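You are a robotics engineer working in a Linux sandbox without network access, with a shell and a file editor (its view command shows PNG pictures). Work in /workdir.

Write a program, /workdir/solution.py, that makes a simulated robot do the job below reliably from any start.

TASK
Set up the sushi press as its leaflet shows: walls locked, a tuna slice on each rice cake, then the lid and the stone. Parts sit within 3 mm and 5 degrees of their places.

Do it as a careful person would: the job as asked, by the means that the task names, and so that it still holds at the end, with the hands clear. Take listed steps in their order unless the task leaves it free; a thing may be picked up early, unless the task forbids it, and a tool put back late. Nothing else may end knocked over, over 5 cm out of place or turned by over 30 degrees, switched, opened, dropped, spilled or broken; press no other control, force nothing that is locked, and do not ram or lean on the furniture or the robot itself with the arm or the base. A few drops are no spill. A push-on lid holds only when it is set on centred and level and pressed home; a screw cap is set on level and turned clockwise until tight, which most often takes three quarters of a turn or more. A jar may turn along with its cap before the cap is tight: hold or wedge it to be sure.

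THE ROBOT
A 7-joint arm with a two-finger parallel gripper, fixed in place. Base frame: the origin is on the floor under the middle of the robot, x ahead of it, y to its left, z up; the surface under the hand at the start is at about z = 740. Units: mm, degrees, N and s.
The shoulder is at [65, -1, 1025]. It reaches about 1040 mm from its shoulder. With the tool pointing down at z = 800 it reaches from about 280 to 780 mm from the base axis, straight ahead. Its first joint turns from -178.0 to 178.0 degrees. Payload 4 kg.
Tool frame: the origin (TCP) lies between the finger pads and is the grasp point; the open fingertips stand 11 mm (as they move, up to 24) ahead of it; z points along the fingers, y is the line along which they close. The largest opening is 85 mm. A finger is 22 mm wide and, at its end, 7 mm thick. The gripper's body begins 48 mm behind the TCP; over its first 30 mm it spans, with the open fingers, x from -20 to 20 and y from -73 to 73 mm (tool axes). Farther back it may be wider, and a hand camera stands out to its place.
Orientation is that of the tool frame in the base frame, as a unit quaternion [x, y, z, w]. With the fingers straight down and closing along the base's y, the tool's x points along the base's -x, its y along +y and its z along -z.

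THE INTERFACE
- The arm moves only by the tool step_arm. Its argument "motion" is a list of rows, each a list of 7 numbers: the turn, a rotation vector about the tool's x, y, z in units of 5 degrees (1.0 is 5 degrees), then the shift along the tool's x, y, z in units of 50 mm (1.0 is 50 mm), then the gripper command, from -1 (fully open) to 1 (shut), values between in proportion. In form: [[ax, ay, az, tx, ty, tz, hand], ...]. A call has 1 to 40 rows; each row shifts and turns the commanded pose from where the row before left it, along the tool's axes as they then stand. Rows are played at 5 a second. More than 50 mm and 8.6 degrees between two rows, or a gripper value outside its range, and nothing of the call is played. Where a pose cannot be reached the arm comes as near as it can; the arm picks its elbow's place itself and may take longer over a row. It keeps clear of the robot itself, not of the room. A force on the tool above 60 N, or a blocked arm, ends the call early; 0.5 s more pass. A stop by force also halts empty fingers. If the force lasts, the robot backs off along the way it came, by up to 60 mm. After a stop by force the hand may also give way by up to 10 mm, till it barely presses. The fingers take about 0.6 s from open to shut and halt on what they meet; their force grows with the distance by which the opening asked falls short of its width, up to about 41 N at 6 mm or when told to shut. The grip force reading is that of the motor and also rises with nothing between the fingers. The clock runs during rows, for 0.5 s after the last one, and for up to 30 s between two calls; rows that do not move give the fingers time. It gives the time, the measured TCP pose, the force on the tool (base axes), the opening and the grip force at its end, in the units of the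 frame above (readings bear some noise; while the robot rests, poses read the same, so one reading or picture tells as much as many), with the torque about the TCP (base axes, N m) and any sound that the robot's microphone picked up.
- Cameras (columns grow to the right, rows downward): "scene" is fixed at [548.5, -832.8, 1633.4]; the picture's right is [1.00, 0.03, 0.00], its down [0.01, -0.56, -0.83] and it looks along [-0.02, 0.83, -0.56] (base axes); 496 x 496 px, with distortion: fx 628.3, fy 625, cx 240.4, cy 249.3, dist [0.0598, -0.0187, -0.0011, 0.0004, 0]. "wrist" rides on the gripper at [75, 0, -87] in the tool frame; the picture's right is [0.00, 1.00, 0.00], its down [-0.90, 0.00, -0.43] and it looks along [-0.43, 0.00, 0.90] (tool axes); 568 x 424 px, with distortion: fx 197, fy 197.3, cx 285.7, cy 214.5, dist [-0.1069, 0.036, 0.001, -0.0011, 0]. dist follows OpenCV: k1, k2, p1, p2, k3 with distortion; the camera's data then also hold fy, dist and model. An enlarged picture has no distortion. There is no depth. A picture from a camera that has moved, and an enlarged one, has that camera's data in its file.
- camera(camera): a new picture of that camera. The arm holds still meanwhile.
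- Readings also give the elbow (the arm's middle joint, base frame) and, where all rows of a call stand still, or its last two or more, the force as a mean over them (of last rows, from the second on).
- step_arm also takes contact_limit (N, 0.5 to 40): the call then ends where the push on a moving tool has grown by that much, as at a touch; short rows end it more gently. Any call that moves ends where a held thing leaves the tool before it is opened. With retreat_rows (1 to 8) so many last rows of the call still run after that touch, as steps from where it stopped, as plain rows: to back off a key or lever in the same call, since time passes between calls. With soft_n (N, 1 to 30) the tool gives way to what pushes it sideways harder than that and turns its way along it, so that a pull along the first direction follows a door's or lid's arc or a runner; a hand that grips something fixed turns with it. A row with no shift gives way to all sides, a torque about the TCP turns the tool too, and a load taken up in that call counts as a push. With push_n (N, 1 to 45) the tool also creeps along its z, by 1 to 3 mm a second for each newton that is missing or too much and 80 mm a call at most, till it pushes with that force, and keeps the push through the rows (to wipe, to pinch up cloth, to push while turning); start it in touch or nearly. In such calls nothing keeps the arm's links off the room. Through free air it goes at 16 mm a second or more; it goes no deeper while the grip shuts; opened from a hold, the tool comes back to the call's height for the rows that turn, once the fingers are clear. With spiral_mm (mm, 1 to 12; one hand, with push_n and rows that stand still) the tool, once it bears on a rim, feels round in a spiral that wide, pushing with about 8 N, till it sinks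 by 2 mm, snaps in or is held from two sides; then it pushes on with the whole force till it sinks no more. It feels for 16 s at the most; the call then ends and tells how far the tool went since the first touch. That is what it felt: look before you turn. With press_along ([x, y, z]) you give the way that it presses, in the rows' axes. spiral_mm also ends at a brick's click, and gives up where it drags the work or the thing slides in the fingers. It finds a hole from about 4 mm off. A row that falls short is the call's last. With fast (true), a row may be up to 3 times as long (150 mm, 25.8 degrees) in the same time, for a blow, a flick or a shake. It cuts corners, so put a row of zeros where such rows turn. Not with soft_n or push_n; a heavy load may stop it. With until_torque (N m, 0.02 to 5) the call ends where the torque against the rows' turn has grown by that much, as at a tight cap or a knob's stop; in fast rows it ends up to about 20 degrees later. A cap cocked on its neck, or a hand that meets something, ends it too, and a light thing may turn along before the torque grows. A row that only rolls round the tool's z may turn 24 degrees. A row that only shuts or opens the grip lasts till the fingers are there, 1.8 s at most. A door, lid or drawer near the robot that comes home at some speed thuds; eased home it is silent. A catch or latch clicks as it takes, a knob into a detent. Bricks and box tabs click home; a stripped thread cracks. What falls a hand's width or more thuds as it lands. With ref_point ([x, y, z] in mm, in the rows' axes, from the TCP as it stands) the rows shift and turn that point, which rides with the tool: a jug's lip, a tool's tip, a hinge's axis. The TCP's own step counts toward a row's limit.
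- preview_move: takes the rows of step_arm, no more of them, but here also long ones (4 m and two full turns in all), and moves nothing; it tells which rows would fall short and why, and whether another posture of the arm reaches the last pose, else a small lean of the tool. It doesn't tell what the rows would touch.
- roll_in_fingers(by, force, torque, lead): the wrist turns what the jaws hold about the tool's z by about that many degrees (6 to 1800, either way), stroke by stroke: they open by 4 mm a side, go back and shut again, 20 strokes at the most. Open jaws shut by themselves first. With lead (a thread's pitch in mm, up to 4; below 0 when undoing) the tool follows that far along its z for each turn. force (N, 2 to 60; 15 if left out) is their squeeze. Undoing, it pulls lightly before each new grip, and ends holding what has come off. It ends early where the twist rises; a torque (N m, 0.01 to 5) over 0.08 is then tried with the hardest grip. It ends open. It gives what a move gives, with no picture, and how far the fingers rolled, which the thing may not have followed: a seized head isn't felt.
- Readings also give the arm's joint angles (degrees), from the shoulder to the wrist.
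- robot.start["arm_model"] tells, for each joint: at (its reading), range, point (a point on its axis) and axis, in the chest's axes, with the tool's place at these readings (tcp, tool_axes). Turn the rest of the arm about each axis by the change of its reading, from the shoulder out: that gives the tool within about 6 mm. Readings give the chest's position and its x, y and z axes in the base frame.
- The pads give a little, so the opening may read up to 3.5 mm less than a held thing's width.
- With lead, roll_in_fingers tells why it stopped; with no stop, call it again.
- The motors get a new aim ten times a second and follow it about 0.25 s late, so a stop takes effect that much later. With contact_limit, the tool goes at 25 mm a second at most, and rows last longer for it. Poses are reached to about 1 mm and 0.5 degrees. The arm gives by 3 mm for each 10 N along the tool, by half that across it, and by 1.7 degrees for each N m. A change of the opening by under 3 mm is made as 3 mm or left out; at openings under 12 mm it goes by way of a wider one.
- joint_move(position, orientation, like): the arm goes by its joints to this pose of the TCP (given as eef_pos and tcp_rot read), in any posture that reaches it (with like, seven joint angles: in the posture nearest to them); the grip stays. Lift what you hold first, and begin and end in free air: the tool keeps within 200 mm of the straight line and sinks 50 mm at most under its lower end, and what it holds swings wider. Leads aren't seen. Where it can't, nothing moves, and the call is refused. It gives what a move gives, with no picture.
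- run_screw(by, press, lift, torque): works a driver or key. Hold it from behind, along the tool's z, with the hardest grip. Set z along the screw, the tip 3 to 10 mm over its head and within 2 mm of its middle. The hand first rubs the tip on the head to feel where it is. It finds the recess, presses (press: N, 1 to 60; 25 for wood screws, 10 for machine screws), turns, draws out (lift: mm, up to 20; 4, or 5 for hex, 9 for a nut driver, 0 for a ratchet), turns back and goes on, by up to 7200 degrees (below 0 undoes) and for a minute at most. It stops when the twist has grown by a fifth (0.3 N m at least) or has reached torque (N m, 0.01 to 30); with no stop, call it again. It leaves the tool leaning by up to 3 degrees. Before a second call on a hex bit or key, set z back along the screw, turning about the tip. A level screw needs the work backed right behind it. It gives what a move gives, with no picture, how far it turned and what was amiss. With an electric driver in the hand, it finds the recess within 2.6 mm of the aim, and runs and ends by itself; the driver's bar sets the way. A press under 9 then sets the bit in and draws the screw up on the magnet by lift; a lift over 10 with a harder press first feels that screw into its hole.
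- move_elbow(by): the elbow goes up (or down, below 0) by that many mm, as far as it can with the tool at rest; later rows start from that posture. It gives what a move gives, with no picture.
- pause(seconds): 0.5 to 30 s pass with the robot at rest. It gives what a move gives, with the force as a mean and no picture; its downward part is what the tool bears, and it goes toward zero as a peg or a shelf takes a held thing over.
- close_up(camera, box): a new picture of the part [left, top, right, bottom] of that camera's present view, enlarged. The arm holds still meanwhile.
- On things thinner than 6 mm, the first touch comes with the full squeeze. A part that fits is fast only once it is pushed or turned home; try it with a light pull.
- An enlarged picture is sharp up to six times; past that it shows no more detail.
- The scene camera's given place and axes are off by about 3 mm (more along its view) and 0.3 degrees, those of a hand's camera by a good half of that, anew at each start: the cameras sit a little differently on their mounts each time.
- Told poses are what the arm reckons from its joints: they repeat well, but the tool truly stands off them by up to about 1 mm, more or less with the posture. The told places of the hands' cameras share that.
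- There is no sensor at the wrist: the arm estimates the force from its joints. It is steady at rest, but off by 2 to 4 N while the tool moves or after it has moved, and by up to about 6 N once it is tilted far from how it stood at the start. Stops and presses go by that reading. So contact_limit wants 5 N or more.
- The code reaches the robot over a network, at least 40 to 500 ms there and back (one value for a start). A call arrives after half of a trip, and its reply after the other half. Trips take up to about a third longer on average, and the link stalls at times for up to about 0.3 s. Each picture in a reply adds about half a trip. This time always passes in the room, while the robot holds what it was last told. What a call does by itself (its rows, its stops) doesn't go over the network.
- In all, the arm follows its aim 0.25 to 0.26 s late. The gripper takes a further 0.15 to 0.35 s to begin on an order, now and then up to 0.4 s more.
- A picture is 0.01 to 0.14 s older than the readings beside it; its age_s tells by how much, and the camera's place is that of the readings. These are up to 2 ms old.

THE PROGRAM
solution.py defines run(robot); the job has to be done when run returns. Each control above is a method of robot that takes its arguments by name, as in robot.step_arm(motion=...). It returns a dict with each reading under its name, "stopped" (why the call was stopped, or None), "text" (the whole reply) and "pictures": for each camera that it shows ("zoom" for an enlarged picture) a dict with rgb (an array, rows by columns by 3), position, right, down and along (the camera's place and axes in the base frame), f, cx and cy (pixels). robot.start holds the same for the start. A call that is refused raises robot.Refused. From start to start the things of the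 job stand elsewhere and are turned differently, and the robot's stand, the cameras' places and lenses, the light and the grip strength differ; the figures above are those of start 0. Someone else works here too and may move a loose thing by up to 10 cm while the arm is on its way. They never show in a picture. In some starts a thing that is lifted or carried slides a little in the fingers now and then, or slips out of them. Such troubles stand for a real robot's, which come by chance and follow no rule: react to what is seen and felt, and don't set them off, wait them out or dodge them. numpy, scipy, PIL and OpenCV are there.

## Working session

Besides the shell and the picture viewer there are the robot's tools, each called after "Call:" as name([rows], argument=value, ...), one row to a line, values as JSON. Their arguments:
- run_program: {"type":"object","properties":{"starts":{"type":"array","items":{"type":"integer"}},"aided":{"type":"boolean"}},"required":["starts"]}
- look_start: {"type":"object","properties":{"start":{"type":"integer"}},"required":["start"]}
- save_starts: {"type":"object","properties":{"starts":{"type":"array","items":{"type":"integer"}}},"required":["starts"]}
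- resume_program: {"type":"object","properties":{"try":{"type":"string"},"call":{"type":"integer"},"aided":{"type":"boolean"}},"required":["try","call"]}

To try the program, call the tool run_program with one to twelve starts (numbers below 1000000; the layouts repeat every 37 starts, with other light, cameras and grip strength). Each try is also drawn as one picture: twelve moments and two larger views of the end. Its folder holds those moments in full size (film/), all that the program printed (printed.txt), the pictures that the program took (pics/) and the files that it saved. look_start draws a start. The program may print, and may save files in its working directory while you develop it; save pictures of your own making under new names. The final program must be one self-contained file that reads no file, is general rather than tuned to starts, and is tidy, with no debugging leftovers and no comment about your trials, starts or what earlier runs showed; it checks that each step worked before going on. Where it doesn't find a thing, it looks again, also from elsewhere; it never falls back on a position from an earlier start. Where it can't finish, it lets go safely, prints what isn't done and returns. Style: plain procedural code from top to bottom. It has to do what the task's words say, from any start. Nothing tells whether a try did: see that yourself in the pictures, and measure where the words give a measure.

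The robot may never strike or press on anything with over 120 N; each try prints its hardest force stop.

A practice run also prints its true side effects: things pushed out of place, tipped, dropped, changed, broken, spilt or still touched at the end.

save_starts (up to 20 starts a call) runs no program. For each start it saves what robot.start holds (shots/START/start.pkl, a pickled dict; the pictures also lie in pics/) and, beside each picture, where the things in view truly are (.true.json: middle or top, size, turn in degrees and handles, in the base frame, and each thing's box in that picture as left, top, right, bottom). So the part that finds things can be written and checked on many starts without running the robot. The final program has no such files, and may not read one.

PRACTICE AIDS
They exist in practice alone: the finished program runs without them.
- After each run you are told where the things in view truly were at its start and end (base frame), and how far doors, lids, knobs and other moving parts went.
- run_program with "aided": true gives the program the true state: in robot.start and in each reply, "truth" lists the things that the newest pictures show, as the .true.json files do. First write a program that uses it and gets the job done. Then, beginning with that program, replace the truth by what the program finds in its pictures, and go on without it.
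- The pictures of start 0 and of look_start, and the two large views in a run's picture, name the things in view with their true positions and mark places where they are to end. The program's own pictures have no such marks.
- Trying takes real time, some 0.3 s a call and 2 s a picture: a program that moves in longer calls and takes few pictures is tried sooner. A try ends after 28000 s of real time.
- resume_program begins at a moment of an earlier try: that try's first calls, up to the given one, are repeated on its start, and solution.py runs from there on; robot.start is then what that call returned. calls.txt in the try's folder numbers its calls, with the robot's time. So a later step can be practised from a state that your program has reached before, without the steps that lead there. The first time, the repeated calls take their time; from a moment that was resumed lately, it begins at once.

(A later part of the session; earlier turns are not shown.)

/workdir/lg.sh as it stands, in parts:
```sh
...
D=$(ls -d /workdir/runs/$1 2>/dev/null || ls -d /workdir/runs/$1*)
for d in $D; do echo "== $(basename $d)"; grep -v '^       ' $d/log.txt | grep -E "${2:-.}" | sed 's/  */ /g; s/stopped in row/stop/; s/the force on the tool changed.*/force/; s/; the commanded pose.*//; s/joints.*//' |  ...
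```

```bash
cd /workdir && grep -n "STILL" -B8 -A14 runs/041_start142/log.txt | cut -c1-230 | tail -90
```

```text
311-[ 837.3]   in hand False s0.17  slid(tool) [0. 0. 0.] [0. 0. 0.] w 44.4 f 0.2 joints [-29.  40.  25.  91. -19.  54. -25.]
312:[ 837.3] STILL False
313-[ 839.5]   opening 58.4 -> 58.4 0.1
314-[ 850.1]   press True [ 487.43 -181.08  752.16] yaw 7.42 tilt 0.01 s0.88
315-[ 850.1] look_near [ 426.71 -350.55  833.38] cpu 4
316-       tuna slice [ 488.02 -479.67  749.63] yaw 4.35 tilt 1.01 s0.98
317-       tuna slice [ 416.31 -485.34  749.65] yaw 94.64 tilt 0.79 s0.97
318-       tuna slice [ 559.66 -473.97  749.57] yaw 94.36 tilt 1.13 s0.97
319-       base [ 487.43 -181.08  752.16] yaw 7.42 tilt 0.01 s0.92
320-       stone [353.71 -37.44 768.67] yaw 91.05 tilt 9.22 s0.87
321-       lid [350.79 156.29 765.47] yaw 101.07 tilt 2.48 s0.81
322-       rice cake [ 427.21 -344.85  755.19] yaw 96.62 tilt 10.05 s0.97
323-[ 850.1] missing []
324-[ 857.9] inspect rice cake True [ 426.7  -344.87  758.16] yaw 97.25 tilt 0.01 s0.83
325-[ 857.9] plan True cpu 1.6 cost 4.5 lack 0.7 width 47 open 65 release 59 lift 34.9 grip [-0.    0.   18.68] from [-43. 503. 777.   0.  -0. -40.] to [-26. 422. 828.   0.  -0. -56.]
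326-[ 868.4]   feel short 0.27 side [ 0.37  0.38 -0.27] F [0.2, 1.9, 1.2] 
--
351-[ 948.3]   feel short 0.70 side [ 0.36 -0.21 -0.7 ] F [0.5, 2.0, 0.0] 
352-[ 948.3]   hover [ 559.56 -473.11  749.96] yaw 94.61 tilt 0.00 s0.94  joints [-38.  68.  18.  42. -18.  71. -34.]
353-[ 949.5]   opening 44.55 -> 44.4 5.6
354-[ 952.9]   GRIP tuna 44.5 44.4 4.7
355-[ 956.2] CHAOS drop tuna slice [  46.95 -253.09   77.49]
356-[ 957.5]   opening 52.4 -> 52.8 0.0
357-[ 958.5]   opening 44.55 -> 44.8 0.1
358-[ 958.5]   in hand False s0.00  slid(tool) [0. 0. 0.] [0. 0. 0.] w 44.8 f 0.1 joints [-34.  59.  16.  48. -14.  75. -25.]
359:[ 958.5] STILL False
360-Trying again: the held thing left the tool
361-[ 958.5]   in hand False s0.00  slid(tool) [0. 0. 0.] [0. 0. 0.] w 44.8 f 0.1 joints [-34.  59.  16.  48. -14.  75. -25.]
362:[ 958.5] STILL False
363-[ 960.8]   opening 58.8 -> 58.8 0.0
364-[ 970.6] look_near [ 566.62 -425.94  829.76] cpu 3
365-       tuna slice [ 416.31 -485.34  749.65] yaw 94.64 tilt 0.79 s0.97
366-       base [ 487.3  -181.1   752.23] yaw 7.45 tilt 0.01 s0.92
367-       stone [353.71 -37.44 768.67] yaw 91.05 tilt 9.22 s0.87
368-       lid [350.79 156.29 765.47] yaw 101.07 tilt 2.48 s0.81
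369-       tuna slice [ 564.97 -427.23  752.07] yaw 19.17 tilt 4.26 s0.97
370-[ 970.6] missing []
371-[ 977.2] inspect tuna slice True [ 564.41 -427.46  752.21] yaw 19.23 tilt 0.00 s0.97
372-[ 977.2] plan True cpu 0.6 cost 4.2 lack 0.7 width 46 open 64 release 58 lift 20.2 grip [ 0.    0.   18.34] from [-40. 661. 771.  -0.  -0. -30.] to [-20. 508. 828.  -0.  -0.  28.]
373-[ 983.4]   feel short -0.25 side [-0.52  0.12  0.25] F [-1.1, 1.2, 0.2] 
374-[ 983.4]   hover [ 564.58 -427.08  752.22] yaw 19.45 tilt 0.00 s0.94  joints [-35.  63.  14.  52. -13.  65. -23.]
375-[ 984.7]   opening 44.15 -> 45.2 3.6
376-[ 988.0]   GRIP tuna 44.1 45.2 3.2
377-[ 990.0]   in hand True s0.70  slid(tool) [5.79 0.01 7.25] [ 0.28 17.98 -0.35] w 44.0 f 0.0 joints [-35.  62.  14.  52. -13.  67. -24.]
378:[ 990.0] STILL True
379-[ 996.3]   in hand False s0.43  slid(tool) [0. 0. 0.] [0. 0. 0.] w 44.0 f 0.0 joints [-16.  50.   0.  69.   7.  78.  20.]
380-Trying again: the tuna slice doesn't show in the fingers
381-[ 996.3]   in hand False s0.39  slid(tool) [0. 0. 0.] [0. 0. 0.] w 44.0 f 0.0 joints [-16.  50.   0.  69.   7.  78.  20.]
382:[ 996.3] STILL False
383-[1001.8]   feel short -0.37 side [-0.62  0.4   0.32] F [-0.6, 0.5, 1.3] 
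384-[1003.0]   opening 58.0 -> 58.0 0.0
385-[1013.5] look_near [667.49 -65.25 746.19] cpu 4
386-       tuna slice [ 416.31 -485.34  749.65] yaw 94.64 tilt 0.79 s0.97
387-       base [ 487.3  -181.1   752.23] yaw 7.45 tilt 0.01 s0.92
388-       stone [353.71 -37.44 768.67] yaw 91.05 tilt 9.22 s0.87
389-       lid [350.79 156.29 765.47] yaw 101.07 tilt 2.48 s0.81
390-       tuna slice [ 494.81 -180.79  804.6 ] yaw 102.22 tilt 10.97 s0.81
391-[1013.5] missing []
392-[1022.1] inspect tuna slice True [ 488.9  -181.68  793.35] yaw 97.95 tilt 0.03 s0.84
393-[1022.1] plan True cpu 0.8 cost 4.2 lack 0.7 width 46 open 64 release 58 lift 24.1 grip [-0.    0.   14.34] from [-23. 466. 808.  -0.  -0. -59.] to [-20. 508. 828.  -0.  -0. -62.]
394-[1029.6]   feel short 0.14 side [-0.39  0.1  -0.14] F [0.5, 2.0, 2.3] 
395-[1029.6]   hover [ 487.61 -183.5   793.33] yaw 97.75 tilt 0.04 s0.94  joints [-14.  39.  14. 101. -13.  42. -48.]
396-[1030.8]   opening 43.75 -> 44.8 3.2
--
406-[1068.7]   feel short 0.27 side [-0.69 -0.52 -0.27] F [0.2, 1.7, 1.2] 
407-[1068.7]   hover [ 416.01 -485.43  751.1 ] yaw 94.62 tilt 0.00 s0.94  joints [-46.  56.  16.  71. -16.  55. -21.]
408-[1069.9]   opening 44.55 -> 45.2 1.4
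409-[1073.3]   GRIP tuna 44.5 45.2 2.1
410-[1077.8] CHAOS drop tuna slice [-44.58 -42.85  76.72]
411-[1078.8]   opening 53.2 -> 53.2 0.1
412-[1080.0]   opening 44.55 -> 45.2 0.0
413-[1080.0]   in hand False s0.00  slid(tool) [0. 0. 0.] [0. 0. 0.] w 45.2 f 0.0 joints [-19.  33.  18. 102. -13.  47. -40.]
414:[1080.0] STILL False
415-Trying again: the held thing left the tool
416-[1080.0]   in hand False s0.00  slid(tool) [0. 0. 0.] [0. 0. 0.] w 45.2 f 0.0 joints [-19.  33.  18. 102. -13.  47. -40.]
417:[1080.0] STILL False
418-[1082.4]   opening 59.2 -> 59.2 0.0
419-[1092.9]   press True [ 487.42 -181.08  752.33] yaw 7.34 tilt 0.00 s0.93
420-The tuna slice has left its place
421-[1092.9] look_near [ 448.56 -229.64  829.  ] cpu 5
422-       base [ 487.42 -181.08  752.33] yaw 7.34 tilt 0.00 s0.92
423-       stone [353.71 -37.44 768.67] yaw 91.05 tilt 9.22 s0.87
424-       lid [350.79 156.29 765.47] yaw 101.07 tilt 2.48 s0.81
425-       tuna slice [ 457.25 -307.76  746.04] yaw 126.43 tilt 0.20 s0.98
426-       tuna slice [ 562.95 -427.05  754.84] yaw 108.50 tilt 0.55 s0.93
427-[1092.9] missing []
428-[1102.6] inspect tuna slice True [ 563.72 -427.42  752.18] yaw 109.44 tilt 0.00 s0.96
429-[1102.6] plan True cpu 0.4 cost 3.8 lack 0.7 width 46 open 64 release 58 lift 10.9 grip [-0.    0.   18.34] from [-40. 661. 771.   0.  -0. -30.] to [-23. 464. 819.   0.  -0. -60.]
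430-[1111.1]   feel short 0.17 side [ 0.84 -0.13 -0.17] F [1.3, 1.1, 2.0] 
431-[1111.1]   hover [ 563.84 -427.23  752.19] yaw 109.36 tilt 0.00 s0.94  joints [-35.  63.  16.  53. -16.  66. -22.]
```

```bash
cd /workdir && for f in runs/0[34]*/log.txt; do grep -B1 -A1 "STILL True" $f | grep -v "^--" | cut -c1-130 | sed "s|^|${f:5:12} |"; done | grep -v STILL | head -90; grep -n "def snap" -A28 src/e_arm.py; grep -n "def play" -A32 src/e_arm.py
```

```text
032_start30/ [ 406.8]   in hand True s0.52 TRUE-fit [-2.6  0.9 -6.4] yaw -100 tilt 0 slid(tool) [ 2.1   0.01 12.14] [0.07 8.63 0.15] w 43.9 f 0
032_start30/ [ 409.6]   in hand False s0.12 TRUE-fit [  3.6 -43.7 -14.4] yaw -100 tilt 0 slid(tool) [0. 0. 0.] [0. 0. 0.] w 43.9 f 0.0 joints [
032_start30/ [ 547.1]   in hand True s0.93 TRUE-fit [-0.2  1.  -1.7] yaw -99 tilt 0 slid(tool) [ 0.01  0.12 -0.03] [ 0.24  0.08 -0.06] w 45.2 f
032_start30/ [ 552.8] CHAOS drop tuna slice [46.3  13.28 76.34]
032_start35/ [ 225.8]   in hand True s0.81 TRUE-fit [  0.6  -2.6 -14.8] yaw -69 tilt 0 slid(tool) [-0.27  0.04  3.98] [ 0.02 -0.1   0.02] w 12.
032_start35/ [ 228.8]   in hand True s0.85 TRUE-fit [ 0.3 -1.6 -6.6] yaw -70 tilt 0 slid(tool) [-0.59 -0.07  8.16] [ 0.01 -0.07 -0.06] w 12.0 f
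032_start35/ [ 622.2]   in hand True s0.58 TRUE-fit [  0.3   9.4 -21.6] yaw -84 tilt 19 slid(tool) [0.04 0.01 0.01] [ 0.01 -0.07  0.  ] w 12.0 
032_start35/ [ 629.2]   feel short 22.83 side [  0.35  -0.31 -22.83] F [-2.1, 0.6, 0.3] stopped in row 4: the force on the tool changed by as m
033_start3/l [ 496.1]   in hand True s0.84 TRUE-fit [ 0.4 -0.  -0.4] yaw -79 tilt 0 slid(tool) [ 0.18  0.05 -0.14] [ 0.18 -0.    0.27] w 45.2 f
033_start3/l [ 507.7] CHAOS drop low rice cake [-47.   0.  65.]
033_start3/l [ 787.2]   in hand True s0.69 TRUE-fit [ -0.3   0.5 -43.1] yaw 14 tilt 14 slid(tool) [-1.15 -0.07 -0.92] [-0.19 -0.35 -0.31] w 44.
033_start3/l [ 791.0]   in hand True s0.58 TRUE-fit [ -4.6  -1.6 -28.9] yaw 14 tilt 14 slid(tool) [-0.1  -0.01  0.03] [-0.01  0.04 -0.16] w 44.
034_start36/ [ 245.6]   in hand True s0.83 TRUE-fit [ 0.  -1.6 -1.2] yaw -50 tilt 0 slid(tool) [ 0.21 -0.02 -0.12] [-0.13 -0.05 -0.01] w 45.4 f
034_start36/ [ 254.0] CHAOS drop low rice cake [-10.   0.  65.]
034_start36/ [ 388.6]   in hand True s0.60 TRUE-fit [ 0.6 -0.6 -1.5] yaw -50 tilt 0 slid(tool) [-0.38 -0.07  0.43] [-0.25  0.43 -0.44] w 44.6 f
034_start36/ [ 393.4]   in hand True s0.71 TRUE-fit [ 0.7 -0.5 -1.2] yaw -28 tilt 0 slid(tool) [-0.14  0.02 -0.4 ] [-0.08  0.15  0.46] w 44.6 f
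034_start8/l [ 342.3]   in hand True s0.56 TRUE-fit [ 0.5 -0.1 -1.4] yaw -29 tilt 0 slid(tool) [ 0.34 -0.    0.42] [-0.    0.08 -0.02] w 44.4 f
034_start8/l [ 345.9]   in hand True s0.65 TRUE-fit [ 1.2 -0.3 -1.3] yaw -29 tilt 0 slid(tool) [-0.14 -0.    0.27] [ 0.09  0.15 -0.11] w 44.4 f
034_start8/l [ 697.3]   in hand True s0.93 TRUE-fit [ 1.2 -0.3 -0.5] yaw -120 tilt 0 slid(tool) [0.14 0.02 0.28] [0.07 0.2  0.24] w 45.2 f 2.3 
034_start8/l [ 700.3]   in hand True s0.93 TRUE-fit [ 0.6 -0.3 -0.8] yaw -119 tilt 0 slid(tool) [-0.29 -0.09 -0.45] [-0.14 -0.04 -0.06] w 45.2 
034_start8/l [ 755.4]   in hand True s0.67 TRUE-fit [  2.6   3.5 -45.5] yaw -30 tilt 0 slid(tool) [-3.29 -0.03  3.09] [-0.05 -8.18 -0.  ] w 44.
034_start8/l [ 758.9]   in hand False s0.43 TRUE-fit [  0.5  -3.5 -36.2] yaw -30 tilt 0 slid(tool) [0. 0. 0.] [0. 0. 0.] w 44.4 f 0.0 joints [3
035_start103 [ 392.1]   in hand True s0.89  slid(tool) [0.68 0.04 0.06] [ 0.01 -0.24  0.03] w 12.0 f 25.8 joints [ 51.  42.  26.  92.   1.  46.
035_start103 [ 400.7]   feel short 6.32 side [-1.36 -0.52 -6.37] F [0.5, -0.3, -1.1] stopped in row 6: the force on the tool changed by as much
035_start111 [ 347.2]   in hand True s0.80  slid(tool) [-0.24  0.04  0.7 ] [0.14 0.32 0.14] w 45.2 f 0.7 joints [20. 52. -6. 78.  6. 50. 22.]
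035_start111 [ 351.8]   in hand True s0.83  slid(tool) [0.45 0.05 0.09] [ 0.19 -0.16  0.25] w 45.2 f 1.3 joints [42. 37. -7. 95.  6. 49. -1.]
036_start112 [ 357.5]   in hand True s0.72  slid(tool) [0.03 0.03 0.04] [0.14 0.31 0.19] w 44.6 f 1.0 joints [ 16.  40.   1. 105.  -1.  35.  10
036_start112 [ 362.1]   in hand True s0.74  slid(tool) [-0.05  0.04 -0.  ] [0.24 0.08 0.2 ] w 44.6 f 0.7 joints [37. 46. -3. 74.  3. 60.  2.]
036_start114 [ 616.1]   in hand True s0.94  slid(tool) [0.56 0.06 0.4 ] [-0.07 -0.04  0.16] w 45.5 f 0.8 joints [-49.  74. -16.  28.  15.  79. 
036_start114 [ 622.6]   in hand True s0.93  slid(tool) [ 0.08 -0.05 -0.48] [-0.02 -0.01  0.15] w 45.5 f 0.5 joints [-21.  41.   2.  86.  -2.  5
036_start117 [ 239.8]   in hand True s0.66  slid(tool) [ 0.53 -0.05  0.6 ] [-0.18  0.23 -0.31] w 44.9 f 1.2 joints [12. 62. -9. 55.  9. 64. 40.
036_start117 [ 246.2]   in hand True s0.80  slid(tool) [ 0.31 -0.   -0.32] [-0.04 -0.06  0.17] w 44.9 f 1.0 joints [ 42.  44.  14.  79. -12.  5
037_start124 [ 284.9]   in hand True s0.78  slid(tool) [0.16 0.07 0.29] [0.2  0.05 0.45] w 45.1 f 1.3 joints [12. 50. -8. 81.  8. 49. 18.]
037_start124 [ 289.8]   in hand True s0.76  slid(tool) [ 0.61  0.01 -0.26] [ 0.14 -0.05 -0.2 ] w 44.8 f 0.9 joints [ 36.  47. -15.  74.  13.  6
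038_start126 [ 475.4]   in hand True s0.91  slid(tool) [-0.07 -0.01  0.03] [ 0.01  0.28 -0.15] w 12.2 f 41.8 joints [  77.   87.  110.   92.  -
038_start126 [ 475.4]   falls short [ 27. 408. 816.   0.   0. -69.]
038_start128 [ 374.6]   in hand True s0.77  slid(tool) [-0.31  0.09  7.95] [-0.02 -0.03  0.08] w 12.2 f 41.2 joints [ 32.  55. -22.  54.  19.  
038_start128 [ 378.6]   in hand True s0.85  slid(tool) [0.45 0.07 8.14] [-0.   -0.09  0.02] w 12.2 f 41.4 joints [ 31.  56. -22.  51.  19.  76.
038_start129 [ 705.3]   in hand True s0.84  slid(tool) [ 0.21 -0.   -0.14] [ 0.02 -0.13 -0.06] w 45.3 f 0.5 joints [ 6. 64. -6. 49.  5. 67. 46.
038_start129 [ 710.7]   in hand True s0.70  slid(tool) [ 0.05  0.02 -0.26] [-0.06 -0.21  0.33] w 45.3 f 0.8 joints [32. 54.  0. 57.  0. 69. -2.
038_start129 [ 888.2]   in hand True s0.61  slid(tool) [ 3.35 -0.03 12.67] [0.04 8.25 0.12] w 45.3 f 0.0 joints [ 20.  61.   1.  42.  -1.  76. 
038_start129 [ 892.5]   in hand False s0.00  slid(tool) [0. 0. 0.] [0. 0. 0.] w 45.3 f 0.1 joints [30. 62. -4. 38.  3. 88. -3.]
039_start110 [ 699.3]   in hand True s0.64  slid(tool) [-1.66  0.04  2.93] [ 0.16 -0.24  0.26] w 44.1 f 0.6 joints [18. 49.  1. 82. -1. 49. 27.
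039_start110 [ 706.0]   in hand True s0.65  slid(tool) [0.39 0.03 0.12] [ 0.13 -0.14  0.09] w 44.1 f 0.4 joints [ 50.  38.  19.  92. -14.  52. 
039_start131 [ 881.8]   in hand True s0.75  slid(tool) [ 1.37 -0.04 13.23] [-0.12  0.34 -0.05] w 44.3 f 0.1 joints [ 30.  37.   8.  95.  -7.  4
039_start131 [ 884.6]   in hand False s0.06  slid(tool) [0. 0. 0.] [0. 0. 0.] w 44.3 f 0.0 joints [ 32.  35.   8.  96.  -6.  50. -32.]
039_start132 [ 330.5]   in hand True s0.70  slid(tool) [ 0.1  -0.03 12.05] [-0.01  0.04 -0.01] w 12.0 f 45.0 joints [ -1.  39.   7.  83.  -5.  
039_start132 [ 334.0]   in hand True s0.81  slid(tool) [ 0.08  0.   12.2 ] [ 0.    0.05 -0.  ] w 12.0 f 44.7 joints [ -1.  41.  10.  79.  -8.  
039_start132 [ 368.6]   in hand True s0.74  slid(tool) [-0.3   0.01 -0.37] [ 0.01 -0.31  0.  ] w 12.0 f 44.8 joints [ -2.  42.  12.  79.  -9.  
039_start132 [ 375.8]   feel short 19.58 side [ -0.54  -0.07 -19.58] F [0.7, 1.4, 1.8] stopped in row 5: the force on the tool changed by as mu
040_start136 [ 221.1]   in hand True s0.59  slid(tool) [0.59 0.11 0.55] [0.02 0.5  0.07] w 12.1 f 41.9 joints [ 21.  32.  10.  99.  -7.  50. -3
040_start136 [ 226.8]   feel short 5.71 side [ 0.09 -0.71 -5.75] F [1.0, -0.6, 0.8] stopped in row 6: the force on the tool changed by as much 
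041_start139 [ 468.5]   in hand True s0.86  slid(tool) [0.09 0.   0.09] [ 0.03  0.03 -0.03] w 44.8 f 1.6 joints [ 28.  59. -20.  61.  19.  64. 
041_start139 [ 471.9]   in hand True s0.77  slid(tool) [-0.    0.01 -0.38] [ 0.05 -0.15 -0.08] w 44.8 f 1.1 joints [ 28.  55. -20.  59.  18.  6
041_start139 [ 611.8]   in hand True s0.36  slid(tool) [1.13 0.02 8.66] [0.   0.02 0.33] w 44.8 f 0.1 joints [ 32.  57.   0.  51.   5.  69. -49
041_start139 [ 616.1]   in hand False s0.08  slid(tool) [0. 0. 0.] [0. 0. 0.] w 44.8 f 0.1 joints [ 38.  53.   4.  58.   4.  67. -73.]
041_start139 [ 745.5]   in hand True s0.74  slid(tool) [ 2.8   0.02 12.44] [0.1  8.09 0.13] w 45.1 f 0.0 joints [34. 57.  7. 52. -6. 72.  1.]
041_start139 [ 750.0]   in hand False s0.00  slid(tool) [0. 0. 0.] [0. 0. 0.] w 45.1 f 0.0 joints [38. 60.  3. 43. -0. 84. 16.]
041_start140 [ 633.9]   in hand True s0.41  slid(tool) [-0.07 -0.05  0.87] [-0.07  0.51 -0.4 ] w 43.2 f 2.6 joints [ 12.  57.   4.  59.  -4.  6
041_start140 [ 638.5]   in hand True s0.45  slid(tool) [0.44 0.05 0.42] [0.25 0.06 0.29] w 43.2 f 2.3 joints [ 30.  49.   8.  67.  -7.  64. -74
041_start140 [ 707.4]   in hand True s0.61  slid(tool) [-0.26  0.01  0.44] [0.05 0.45 0.08] w 43.2 f 2.5 joints [ 12.  55. -15.  57.  13.  70. 
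041_start140 [ 711.3]   in hand True s0.44  slid(tool) [0.42 0.06 0.22] [0.18 0.09 0.35] w 43.2 f 2.0 joints [ 23.  58. -12.  50.  11.  74.   5
041_start140 [ 760.1]   in hand True s0.52  slid(tool) [ 3.24  0.   12.14] [ 0.07  7.92 -0.03] w 44.4 f 0.0 joints [ 16.  43. -13.  82.  11.  5
041_start140 [ 763.8]   in hand False s0.23  slid(tool) [0. 0. 0.] [0. 0. 0.] w 44.4 f 0.2 joints [ 20.  49. -14.  68.  12.  72.   4.]
041_start142 [ 990.0]   in hand True s0.70  slid(tool) [5.79 0.01 7.25] [ 0.28 17.98 -0.35] w 44.0 f 0.0 joints [-35.  62.  14.  52. -13.  67. 
041_start142 [ 996.3]   in hand False s0.43  slid(tool) [0. 0. 0.] [0. 0. 0.] w 44.0 f 0.0 joints [-16.  50.   0.  69.   7.  78.  20.]
041_start144 [ 721.4]   in hand True s0.66  slid(tool) [-1.66 -0.01  7.27] [ 0.   -0.94  0.  ] w 48.0 f 39.7 joints [  5.  65.   3.  52. -23.  
041_start144 [ 731.5]   feel short 2.28 side [-0.23  0.54 -2.29] F [-1.0, -1.1, 2.8] stopped in row 6: the force on the tool changed by as much
194:def snap(points=None):
195-    """An enlarged picture of these points, or of all that lies ahead of the fingers."""
196-    first, tool = ARM["robot"].start, tool_pose()
197-    picture = first["pictures"]["wrist"]
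198-    size = np.array(picture["rgb"].shape[1::-1])
199-    low, high = size * [0.19, 0], size * [0.81, 0.63]
200-    if points is not None:
201-        camera = inverse(tool_pose(first)) @ told_camera(picture)
202-        local = apply(inverse(tool @ camera), points)
203-        rays = local[:, :2] / np.maximum(local[:, 2:], 30)
204-        rays *= 1 + picture["dist"][0] * np.minimum((rays ** 2).sum(1, keepdims=True), 0.8)
205-        pixels = picture["f"] * rays + [picture["cx"], picture["cy"]]
206-        low = np.clip(pixels.min(0) - 14, 0, size - 80)
207-        high = np.clip(pixels.max(0) + 14, low + 80, size)
208-    reply = ARM["robot"].close_up(camera="wrist", box=[int(v) for v in (*low, *high)])
209-    return make_view(reply["pictures"]["zoom"], tool, ARM["readings"]["gripper_width"])
144:def play(path, **options):
145-    """Sends the tool along these poses. Gives why it was stopped, or None."""
146-    joints = ARM["readings"]["joint angles"]
147-    if joints[1] > 80 and abs(joints[2]) > 35:  # the elbow has swung out and hangs low
148-        ARM["readings"] = ARM["robot"].move_elbow(by=200)
149-    rows = rows_for(path)
150-    for first in range(0, len(rows), 40):
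151-        ARM["readings"] = ARM["robot"].step_arm(motion=rows[first:first + 40], **options)
152-        stopped = ARM["readings"]["stopped"]
153-        if stopped and "left the tool" in stopped:
154-            raise Slip(stopped)
155-        if stopped:
156-            return stopped
157-    return None
158-
159-
160-def follow(path):
161-    """Moves through free air."""
162-    stopped = play(path)
163-    if stopped:
164-        raise Setback(stopped)
165-
166-
167-def settle(goal, within_mm=0.35):
168-    """Goes straight to a pose nearby and works off what is left."""
169-    for _ in range(4):
170-        here = tool_pose()
171-        if (np.linalg.norm(here[:3, 3] - goal[:3, 3]) < within_mm
172-                and np.linalg.norm(turn_between(here, leaned(goal))) < 0.7 * within_mm):
173-            return
174-        follow(straight(here, goal, 15))
175-    if (np.linalg.norm(tool_pose()[:3, 3] - goal[:3, 3]) > 3
176-            or np.linalg.norm(turn_between(tool_pose(), leaned(goal))) > 2):
```

```bash
cd /workdir && for f in runs/0[34]*/log.txt; do grep -B1 "STILL True" $f | grep "in hand" | grep " w 4[3-5]" | sed -E 's/joints.*//; s/yaw.*slid/slid/' | sed "s|^|${f:5:12} |"; done | awk '{print $NF, $0}' | sort -n | cut -c1-170; sed -n 176,193p src/e_arm.py
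```

```text
0.0 033_start3/l [ 787.2]   in hand True s0.69 TRUE-fit [ -0.3   0.5 -43.1] slid(tool) [-1.15 -0.07 -0.92] [-0.19 -0.35 -0.31] w 44.5 f 0.0 
0.0 038_start129 [ 888.2]   in hand True s0.61  slid(tool) [ 3.35 -0.03 12.67] [0.04 8.25 0.12] w 45.3 f 0.0 
0.0 041_start139 [ 745.5]   in hand True s0.74  slid(tool) [ 2.8   0.02 12.44] [0.1  8.09 0.13] w 45.1 f 0.0 
0.0 041_start140 [ 760.1]   in hand True s0.52  slid(tool) [ 3.24  0.   12.14] [ 0.07  7.92 -0.03] w 44.4 f 0.0 
0.0 041_start142 [ 990.0]   in hand True s0.70  slid(tool) [5.79 0.01 7.25] [ 0.28 17.98 -0.35] w 44.0 f 0.0 
0.1 032_start30/ [ 406.8]   in hand True s0.52 TRUE-fit [-2.6  0.9 -6.4] slid(tool) [ 2.1   0.01 12.14] [0.07 8.63 0.15] w 43.9 f 0.1 
0.1 034_start8/l [ 755.4]   in hand True s0.67 TRUE-fit [  2.6   3.5 -45.5] slid(tool) [-3.29 -0.03  3.09] [-0.05 -8.18 -0.  ] w 44.4 f 0.1 
0.1 039_start131 [ 881.8]   in hand True s0.75  slid(tool) [ 1.37 -0.04 13.23] [-0.12  0.34 -0.05] w 44.3 f 0.1 
0.1 041_start139 [ 611.8]   in hand True s0.36  slid(tool) [1.13 0.02 8.66] [0.   0.02 0.33] w 44.8 f 0.1 
0.5 038_start129 [ 705.3]   in hand True s0.84  slid(tool) [ 0.21 -0.   -0.14] [ 0.02 -0.13 -0.06] w 45.3 f 0.5 
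0.6 039_start110 [ 699.3]   in hand True s0.64  slid(tool) [-1.66  0.04  2.93] [ 0.16 -0.24  0.26] w 44.1 f 0.6 
0.7 034_start36/ [ 388.6]   in hand True s0.60 TRUE-fit [ 0.6 -0.6 -1.5] slid(tool) [-0.38 -0.07  0.43] [-0.25  0.43 -0.44] w 44.6 f 0.7 
0.7 035_start111 [ 347.2]   in hand True s0.80  slid(tool) [-0.24  0.04  0.7 ] [0.14 0.32 0.14] w 45.2 f 0.7 
0.8 036_start114 [ 616.1]   in hand True s0.94  slid(tool) [0.56 0.06 0.4 ] [-0.07 -0.04  0.16] w 45.5 f 0.8 
0.9 033_start3/l [ 496.1]   in hand True s0.84 TRUE-fit [ 0.4 -0.  -0.4] slid(tool) [ 0.18  0.05 -0.14] [ 0.18 -0.    0.27] w 45.2 f 0.9 
1.0 034_start8/l [ 342.3]   in hand True s0.56 TRUE-fit [ 0.5 -0.1 -1.4] slid(tool) [ 0.34 -0.    0.42] [-0.    0.08 -0.02] w 44.4 f 1.0 
1.0 036_start112 [ 357.5]   in hand True s0.72  slid(tool) [0.03 0.03 0.04] [0.14 0.31 0.19] w 44.6 f 1.0 
1.2 034_start36/ [ 245.6]   in hand True s0.83 TRUE-fit [ 0.  -1.6 -1.2] slid(tool) [ 0.21 -0.02 -0.12] [-0.13 -0.05 -0.01] w 45.4 f 1.2 
1.2 036_start117 [ 239.8]   in hand True s0.66  slid(tool) [ 0.53 -0.05  0.6 ] [-0.18  0.23 -0.31] w 44.9 f 1.2 
1.3 037_start124 [ 284.9]   in hand True s0.78  slid(tool) [0.16 0.07 0.29] [0.2  0.05 0.45] w 45.1 f 1.3 
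1.4 032_start30/ [ 547.1]   in hand True s0.93 TRUE-fit [-0.2  1.  -1.7] slid(tool) [ 0.01  0.12 -0.03] [ 0.24  0.08 -0.06] w 45.2 f 1.4 
1.6 041_start139 [ 468.5]   in hand True s0.86  slid(tool) [0.09 0.   0.09] [ 0.03  0.03 -0.03] w 44.8 f 1.6 
2.3 034_start8/l [ 697.3]   in hand True s0.93 TRUE-fit [ 1.2 -0.3 -0.5] slid(tool) [0.14 0.02 0.28] [0.07 0.2  0.24] w 45.2 f 2.3 
2.5 041_start140 [ 707.4]   in hand True s0.61  slid(tool) [-0.26  0.01  0.44] [0.05 0.45 0.08] w 43.2 f 2.5 
2.6 041_start140 [ 633.9]   in hand True s0.41  slid(tool) [-0.07 -0.05  0.87] [-0.07  0.51 -0.4 ] w 43.2 f 2.6 
            or np.linalg.norm(turn_between(tool_pose(), leaned(goal))) > 2):
        raise Setback("the arm doesn't get to its pose")


def feel_to(goal, force):
    """Goes straight to a pose or to a touch. Gives how far short of the pose it ended."""
    way = unit(goal[:3, 3] - tool_pose()[:3, 3])
    play(straight(tool_pose(), goal, 5), contact_limit=force)
    return (goal[:3, 3] - tool_pose()[:3, 3]) @ way


def set_opening(width):
    """Drives the fingers to an opening. Gives the opening that results."""
    ARM["opening"] = float(np.clip(width, 0, 85))
    ARM["readings"] = ARM["robot"].step_arm(motion=[[0] * 6 + [1 - ARM["opening"] / 42.5]])
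    return ARM["readings"]["gripper_width"]
```

```bash
cd /workdir && cat runs/0[34]*/log.txt | grep -B1 "STILL False" | grep "in hand" | sed -E 's/joints.*//' | awk '{print $NF}' | sort -n | uniq -c; echo; cat runs/0[34]*/log.txt | grep "in hand True" | grep " w 4[3-5]"| sed -E 's/joints.*//' | awk '{print $NF}' | sort -n | uniq -c | head -20
```

```text
     85 0.0
     86 0.1
     11 0.2
      4 1.3
      2 2.0
      2 2.4
      2 2.6
      2 2.8
      1 24.8
      1 38.9
      2 40.1
      1 41.3
      1 41.8

      6 0.0
      4 0.1
      1 0.2
      1 0.3
      4 0.4
      5 0.5
      8 0.6
     11 0.7
     10 0.8
     14 0.9
     18 1.0
     26 1.1
     32 1.2
     35 1.3
     24 1.4
     19 1.5
     18 1.6
     15 1.7
     13 1.8
     11 1.9
```

```bash
cd /workdir && for f in runs/0[34]*/log.txt; do awk -v F=${f:5:12} '{a[NR]=$0} END{for(i=2;i<=NR;i++) if (a[i] ~ /STILL False/ && a[i-1] ~ /in hand/ && a[i-1] !~ / f 0\.[0-2] /) {print "== " F; for(k=i-4;k<=i+3;k++) print substr(a[k],1,170)}}' $f; done | head -170
```

```text
== 032_start32/
[ 940.5]   GRIP rice 44.0 43.3 2.7
[ 946.5]   in hand False s0.27 TRUE-fit [-1.5 -1.5  1.5] yaw -58 tilt 18 slid(tool) [0. 0. 0.] [0. 0. 0.] w 43.3 f 2.4 joints [ 21.  40. -11.  88.   8.  53.  -2.]
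Trying again: the rice cake doesn't show in the fingers
[ 946.5]   in hand False s0.13 TRUE-fit [-1.5 -1.5  1.5] yaw -58 tilt 18 slid(tool) [0. 0. 0.] [0. 0. 0.] w 43.3 f 2.4 joints [ 21.  40. -11.  88.   8.  53.  -2.]
[ 946.5] STILL False
Trying again: stopped in row 5: the held thing left the tool; the commanded pose is now the measured one
[ 952.0]   in hand False s0.11 TRUE-fit [-2.1 -0.7  2. ] yaw -89 tilt 7 slid(tool) [0. 0. 0.] [0. 0. 0.] w 42.8 f 2.4 joints [ 10.  46.  -3.  92.   4.  42. -14.]
[ 952.0] STILL False
== 032_start32/
[ 946.5]   in hand False s0.13 TRUE-fit [-1.5 -1.5  1.5] yaw -58 tilt 18 slid(tool) [0. 0. 0.] [0. 0. 0.] w 43.3 f 2.4 joints [ 21.  40. -11.  88.   8.  53.  -2.]
[ 946.5] STILL False
Trying again: stopped in row 5: the held thing left the tool; the commanded pose is now the measured one
[ 952.0]   in hand False s0.11 TRUE-fit [-2.1 -0.7  2. ] yaw -89 tilt 7 slid(tool) [0. 0. 0.] [0. 0. 0.] w 42.8 f 2.4 joints [ 10.  46.  -3.  92.   4.  42. -14.]
[ 952.0] STILL False
[ 953.5]   opening 56.8 -> 56.8 0.1
[ 963.3]   press True [561.68 265.6  751.93] yaw 31.40 tilt 0.01 s0.94
[ 963.3] look_near [564.14 107.66 750.96] cpu 3
== 032_start35/
[ 348.2]   in hand True s0.61 TRUE-fit [ 0.5 -0.1 -0.6] yaw 20 tilt 179 slid(tool) [ 0.19 -0.02  0.32] [ 0.02  0.29 -0.2 ] w 44.4 f 1.3 joints [ 19.  48. -25.  75.  21.  
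[ 348.2]   press True [541.68 302.12 752.04] yaw 19.94 tilt 0.00 s0.83
[ 354.1]   feel short -0.76 side [-0.62 -0.42  0.75] F [-1.7, 0.0, -0.2] 
[ 356.7]   in hand False s0.54 TRUE-fit [ 0.2  0.3 -0.6] yaw 20 tilt 180 slid(tool) [0. 0. 0.] [0. 0. 0.] w 44.4 f 1.3 joints [ 20.  52. -24.  78.  23.  55.  62.]
[ 356.7] STILL False
Trying again: stopped in row 1: the held thing left the tool; the commanded pose is now the measured one
[ 356.7]   in hand False s0.54 TRUE-fit [ 0.2  0.3 -0.6] yaw 20 tilt 180 slid(tool) [0. 0. 0.] [0. 0. 0.] w 44.4 f 1.3 joints [ 20.  52. -24.  78.  23.  55.  62.]
[ 356.7] STILL False
== 032_start35/
[ 356.7]   in hand False s0.54 TRUE-fit [ 0.2  0.3 -0.6] yaw 20 tilt 180 slid(tool) [0. 0. 0.] [0. 0. 0.] w 44.4 f 1.3 joints [ 20.  52. -24.  78.  23.  55.  62.]
[ 356.7] STILL False
Trying again: stopped in row 1: the held thing left the tool; the commanded pose is now the measured one
[ 356.7]   in hand False s0.54 TRUE-fit [ 0.2  0.3 -0.6] yaw 20 tilt 180 slid(tool) [0. 0. 0.] [0. 0. 0.] w 44.4 f 1.3 joints [ 20.  52. -24.  78.  23.  55.  62.]
[ 356.7] STILL False
[ 358.6]   opening 58.4 -> 58.3 0.0
[ 369.6]   press True [541.69 301.67 752.13] yaw 20.05 tilt 0.00 s0.82
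[ 369.6] look_near [541.79 301.7  774.59] cpu 4
== 032_start35/
[ 619.8] CHAOS drop short wall [ 50.89 -26.2   96.37]
[ 621.0]   opening 20.0 -> 19.9 0.1
[ 622.2]   opening 0.0 -> 12.0 24.8
[ 622.2]   in hand False s0.58 TRUE-fit [  0.4   9.5 -21.6] yaw -84 tilt 19 slid(tool) [0. 0. 0.] [0. 0. 0.] w 12.0 f 24.8 joints [ 16.  51. -28.  65.  24.  67.  53.]
[ 622.2] STILL False
Trying again: the held thing left the tool
[ 622.2]   in hand True s0.58 TRUE-fit [  0.3   9.4 -21.6] yaw -84 tilt 19 slid(tool) [0.04 0.01 0.01] [ 0.01 -0.07  0.  ] w 12.0 f 24.8 joints [ 16.  51. -28.  65.  24. 
[ 622.2] STILL True
== 034_start36/
[ 292.3]   GRIP rice 44.0 44.6 1.1
[ 295.3]   in hand True s0.75 TRUE-fit [ 0.6 -0.4 -1.2] yaw -28 tilt 0 slid(tool) [-0.29 -0.03  0.39] [-0.12  0.42 -0.2 ] w 44.6 f 1.1 joints [ 48.  38.  16.  92. -13.  5
[ 295.3]   press True [455.21 309.81 752.08] yaw 61.92 tilt 0.00 s0.85
[ 301.6]   in hand False s0.45 TRUE-fit [ 0.7 -0.8 -1.2] yaw -28 tilt 0 slid(tool) [0. 0. 0.] [0. 0. 0.] w 44.6 f 1.3 joints [ 46.  43.  14.  94. -15.  44. -53.]
[ 301.6] STILL False
Trying again: stopped in row 9: the held thing left the tool; the commanded pose is now the measured one
[ 301.6]   in hand False s0.46 TRUE-fit [ 0.7 -0.8 -1.2] yaw -28 tilt 0 slid(tool) [0. 0. 0.] [0. 0. 0.] w 44.6 f 1.3 joints [ 46.  43.  14.  94. -15.  44. -53.]
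[ 301.6] STILL False
== 034_start36/
[ 301.6]   in hand False s0.45 TRUE-fit [ 0.7 -0.8 -1.2] yaw -28 tilt 0 slid(tool) [0. 0. 0.] [0. 0. 0.] w 44.6 f 1.3 joints [ 46.  43.  14.  94. -15.  44. -53.]
[ 301.6] STILL False
Trying again: stopped in row 9: the held thing left the tool; the commanded pose is now the measured one
[ 301.6]   in hand False s0.46 TRUE-fit [ 0.7 -0.8 -1.2] yaw -28 tilt 0 slid(tool) [0. 0. 0.] [0. 0. 0.] w 44.6 f 1.3 joints [ 46.  43.  14.  94. -15.  44. -53.]
[ 301.6] STILL False
[ 303.6]   opening 58.6 -> 58.7 0.0
[ 313.8]   press True [454.26 310.38 752.11] yaw 62.07 tilt 0.00 s0.91
[ 313.8] look_near [455.27 309.78 775.22] cpu 4
== 038_start128
[ 627.5]   in hand True s0.68  slid(tool) [ 6.86 -0.02  5.31] [-0.01 17.95 -0.01] w 12.2 f 41.6 joints [ 86.  50.  47. 137.  -9. -23. -51.]
[ 629.9]   in hand False s0.46  slid(tool) [0. 0. 0.] [0. 0. 0.] w 12.2 f 41.8 joints [ 65.  36.  31. 126.   4.   1. -46.]
Trying again: the short wall doesn't show in the fingers
[ 629.9]   in hand False s0.41  slid(tool) [0. 0. 0.] [0. 0. 0.] w 12.2 f 41.8 joints [ 65.  36.  31. 126.   4.   1. -46.]
[ 629.9] STILL False
[ 637.2]   feel short 17.48 side [ -0.53  -0.09 -17.49] F [-0.9, 0.3, 0.9] stopped in row 6: the force on the tool changed by as much as was asked; the commanded pose now
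[ 638.7]   opening 26.2 -> 25.5 0.2
[ 651.4]   press True [480.22 388.22 751.95] yaw 12.69 tilt 0.01 s0.96
== 039_start110
[ 425.7] CHAOS drop short wall [-41.39  39.49  96.52]
[ 427.2]   opening 20.0 -> 19.5 0.4
[ 429.1]   opening 0.0 -> 12.0 40.1
[ 429.1]   in hand False s0.23  slid(tool) [0. 0. 0.] [0. 0. 0.] w 12.0 f 40.1 joints [ 47.  30.   9. 101.  -6.  50. -34.]
[ 429.1] STILL False
Trying again: the held thing left the tool
[ 429.1]   in hand False s0.25  slid(tool) [0. 0. 0.] [0. 0. 0.] w 12.0 f 40.1 joints [ 47.  30.   9. 101.  -6.  50. -34.]
[ 429.1] STILL False
== 039_start110
[ 429.1]   in hand False s0.23  slid(tool) [0. 0. 0.] [0. 0. 0.] w 12.0 f 40.1 joints [ 47.  30.   9. 101.  -6.  50. -34.]
[ 429.1] STILL False
Trying again: the held thing left the tool
[ 429.1]   in hand False s0.25  slid(tool) [0. 0. 0.] [0. 0. 0.] w 12.0 f 40.1 joints [ 47.  30.   9. 101.  -6.  50. -34.]
[ 429.1] STILL False
[ 432.7]   opening 26.0 -> 25.6 0.1
[ 445.9]   press True [455.34 309.04 751.86] yaw 62.33 tilt 0.00 s0.95
[ 445.9] look_near [401.34 290.54 848.36] cpu 5
== 039_start131
[ 253.8]   opening 0 -> 48.7 41.9
[ 262.8]   in hand False s0.00  slid(tool) [0. 0. 0.] [0. 0. 0.] w 48.0 f 41.3 joints [ 40.  50.  20. 112.  20. -36. -27.]
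Trying again: the short wall doesn't show in the fingers
[ 262.8]   in hand False s0.00  slid(tool) [0. 0. 0.] [0. 0. 0.] w 48.0 f 41.3 joints [ 40.  50.  20. 112.  20. -36. -27.]
[ 262.8] STILL False
[ 269.9]   feel short 10.48 side [ -0.89  -0.83 -10.52] F [0.5, -0.5, 1.6] stopped in row 6: the force on the tool changed by as much as was asked; the commanded pose now
[ 271.2]   opening 62.0 -> 61.7 0.0
[ 283.2]   from [  -3.   36.  -43.   68. -156.  -85.  163.]
== 039_start132
[ 173.2]   feel short 0.13 side [-0.65 -0.5   0.32] F [1.8, 1.8, 0.9] 
[ 173.2]   hover [525.44  48.48 752.72] yaw -146.68 tilt 74.96 s0.96  joints [  0.  68. -17.  55.  14.  93.  22.]
[ 174.9]   opening 0 -> 48.0 44.6
[ 177.7]   in hand False s0.04  slid(tool) [0. 0. 0.] [0. 0. 0.] w 15.6 f 2.8 joints [ -3.  54. -21.  61.  14.  91.  21.]
[ 177.7] STILL False
Trying again: stopped in row 6: the held thing left the tool; the commanded pose is now the measured one
[ 177.7]   in hand False s0.06  slid(tool) [0. 0. 0.] [0. 0. 0.] w 15.6 f 2.8 joints [ -3.  54. -21.  61.  14.  91.  21.]
[ 177.7] STILL False
== 039_start132
[ 177.7]   in hand False s0.04  slid(tool) [0. 0. 0.] [0. 0. 0.] w 15.6 f 2.8 joints [ -3.  54. -21.  61.  14.  91.  21.]
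[ 177.7] STILL False
Trying again: stopped in row 6: the held thing left the tool; the commanded pose is now the measured one
[ 177.7]   in hand False s0.06  slid(tool) [0. 0. 0.] [0. 0. 0.] w 15.6 f 2.8 joints [ -3.  54. -21.  61.  14.  91.  21.]
[ 177.7] STILL False
[ 180.7]   opening 29.6 -> 30.0 0.0
[ 191.0]   press True [527.16 -97.   752.09] yaw 21.88 tilt 0.00 s0.97
[ 191.0] look_near [538.58  52.07 849.59] cpu 6
== 041_start141
[ 610.6]   feel short -0.36 side [ 0.59 -0.06  0.36] F [1.9, -0.8, -0.1] 
[ 610.6]   hover [455.5  139.55 762.1 ] yaw -109.11 tilt 90.00 s0.94  joints [ 30.  59. -12.  77.  29.  81.  18.]
[ 612.7]   opening 0 -> 47.9 36.9
[ 620.8]   in hand False s0.02  slid(tool) [0. 0. 0.] [0. 0. 0.] w 27.7 f 2.0 joints [ -7.  32.   6. 126.  21. -32. -13.]
[ 620.8] STILL False
Trying again: stopped in row 23: the held thing left the tool; the commanded pose is now the measured one
[ 620.8]   in hand False s0.02  slid(tool) [0. 0. 0.] [0. 0. 0.] w 27.7 f 2.0 joints [ -7.  32.   6. 126.  21. -32. -13.]
[ 620.8] STILL False
== 041_start141
[ 620.8]   in hand False s0.02  slid(tool) [0. 0. 0.] [0. 0. 0.] w 27.7 f 2.0 joints [ -7.  32.   6. 126.  21. -32. -13.]
[ 620.8] STILL False
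Trying again: stopped in row 23: the held thing left the tool; the commanded pose is now the measured one
[ 620.8]   in hand False s0.02  slid(tool) [0. 0. 0.] [0. 0. 0.] w 27.7 f 2.0 joints [ -7.  32.   6. 126.  21. -32. -13.]
[ 620.8] STILL False
[ 624.5]   opening 41.7 -> 41.4 0.1
[ 644.4] look_near [656.97 -60.96 871.55] cpu 3
       tuna slice [ 438.54 -488.79  749.86] yaw 171.35 tilt 1.08 s0.97
== 041_start142
[ 254.0]   opening 0 -> 48.0 38.4
[ 264.2]   in hand False s0.05  slid(tool) [0. 0. 0.] [0. 0. 0.] w 48.0 f 38.9 joints [ -9.  36.   2. 121.  21. -23. -13.]
Trying again: the long wall doesn't show in the fingers
[ 264.2]   in hand False s0.05  slid(tool) [0. 0. 0.] [0. 0. 0.] w 48.0 f 38.9 joints [ -9.  36.   2. 121.  21. -23. -13.]
[ 264.2] STILL False
[ 270.4]   feel short 22.44 side [  5.61   8.   -20.25] F [-1.8, 2.0, -1.5] stopped in row 2: the force on the tool changed by as much as was asked; the commanded pose no
[ 271.4]   opening 62.0 -> 61.6 0.0
[ 284.9]   from [ -38.   31.  -45.   54. -158. -102.  165.]
== 041_start142
[ 509.9]   feel short -0.87 side [0.47 0.98 0.22] F [-0.7, 2.5, 0.7] 
[ 509.9]   hover [423.3   52.3  755.03] yaw 88.07 tilt 90.00 s0.96  joints [ 28.  54. -12. 104.  47.  67.  14.]
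[ 511.9]   opening 0 -> 48.0 38.8
[ 516.5]   in hand False s0.02  slid(tool) [0. 0. 0.] [0. 0. 0.] w 17.6 f 2.6 joints [ 13.  28.  -5. 112.  47.  38. -10.]
[ 516.5] STILL False
Trying again: stopped in row 13: the held thing left the tool; the commanded pose is now the measured one
[ 516.5]   in hand False s0.02  slid(tool) [0. 0. 0.] [0. 0. 0.] w 17.6 f 2.6 joints [ 13.  28.  -5. 112.  47.  38. -10.]
[ 516.5] STILL False
== 041_start142
[ 516.5]   in hand False s0.02  slid(tool) [0. 0. 0.] [0. 0. 0.] w 17.6 f 2.6 joints [ 13.  28.  -5. 112.  47.  38. -10.]
[ 516.5] STILL False
Trying again: stopped in row 13: the held thing left the tool; the commanded pose is now the measured one
[ 516.5]   in hand False s0.02  slid(tool) [0. 0. 0.] [0. 0. 0.] w 17.6 f 2.6 joints [ 13.  28.  -5. 112.  47.  38. -10.]
[ 516.5] STILL False
[ 519.3]   opening 31.6 -> 32.0 0.1
[ 530.4] look_near [548.4   14.94 868.07] cpu 4
       tuna slice [ 488.02 -479.67  749.63] yaw 4.35 tilt 1.01 s0.98
```

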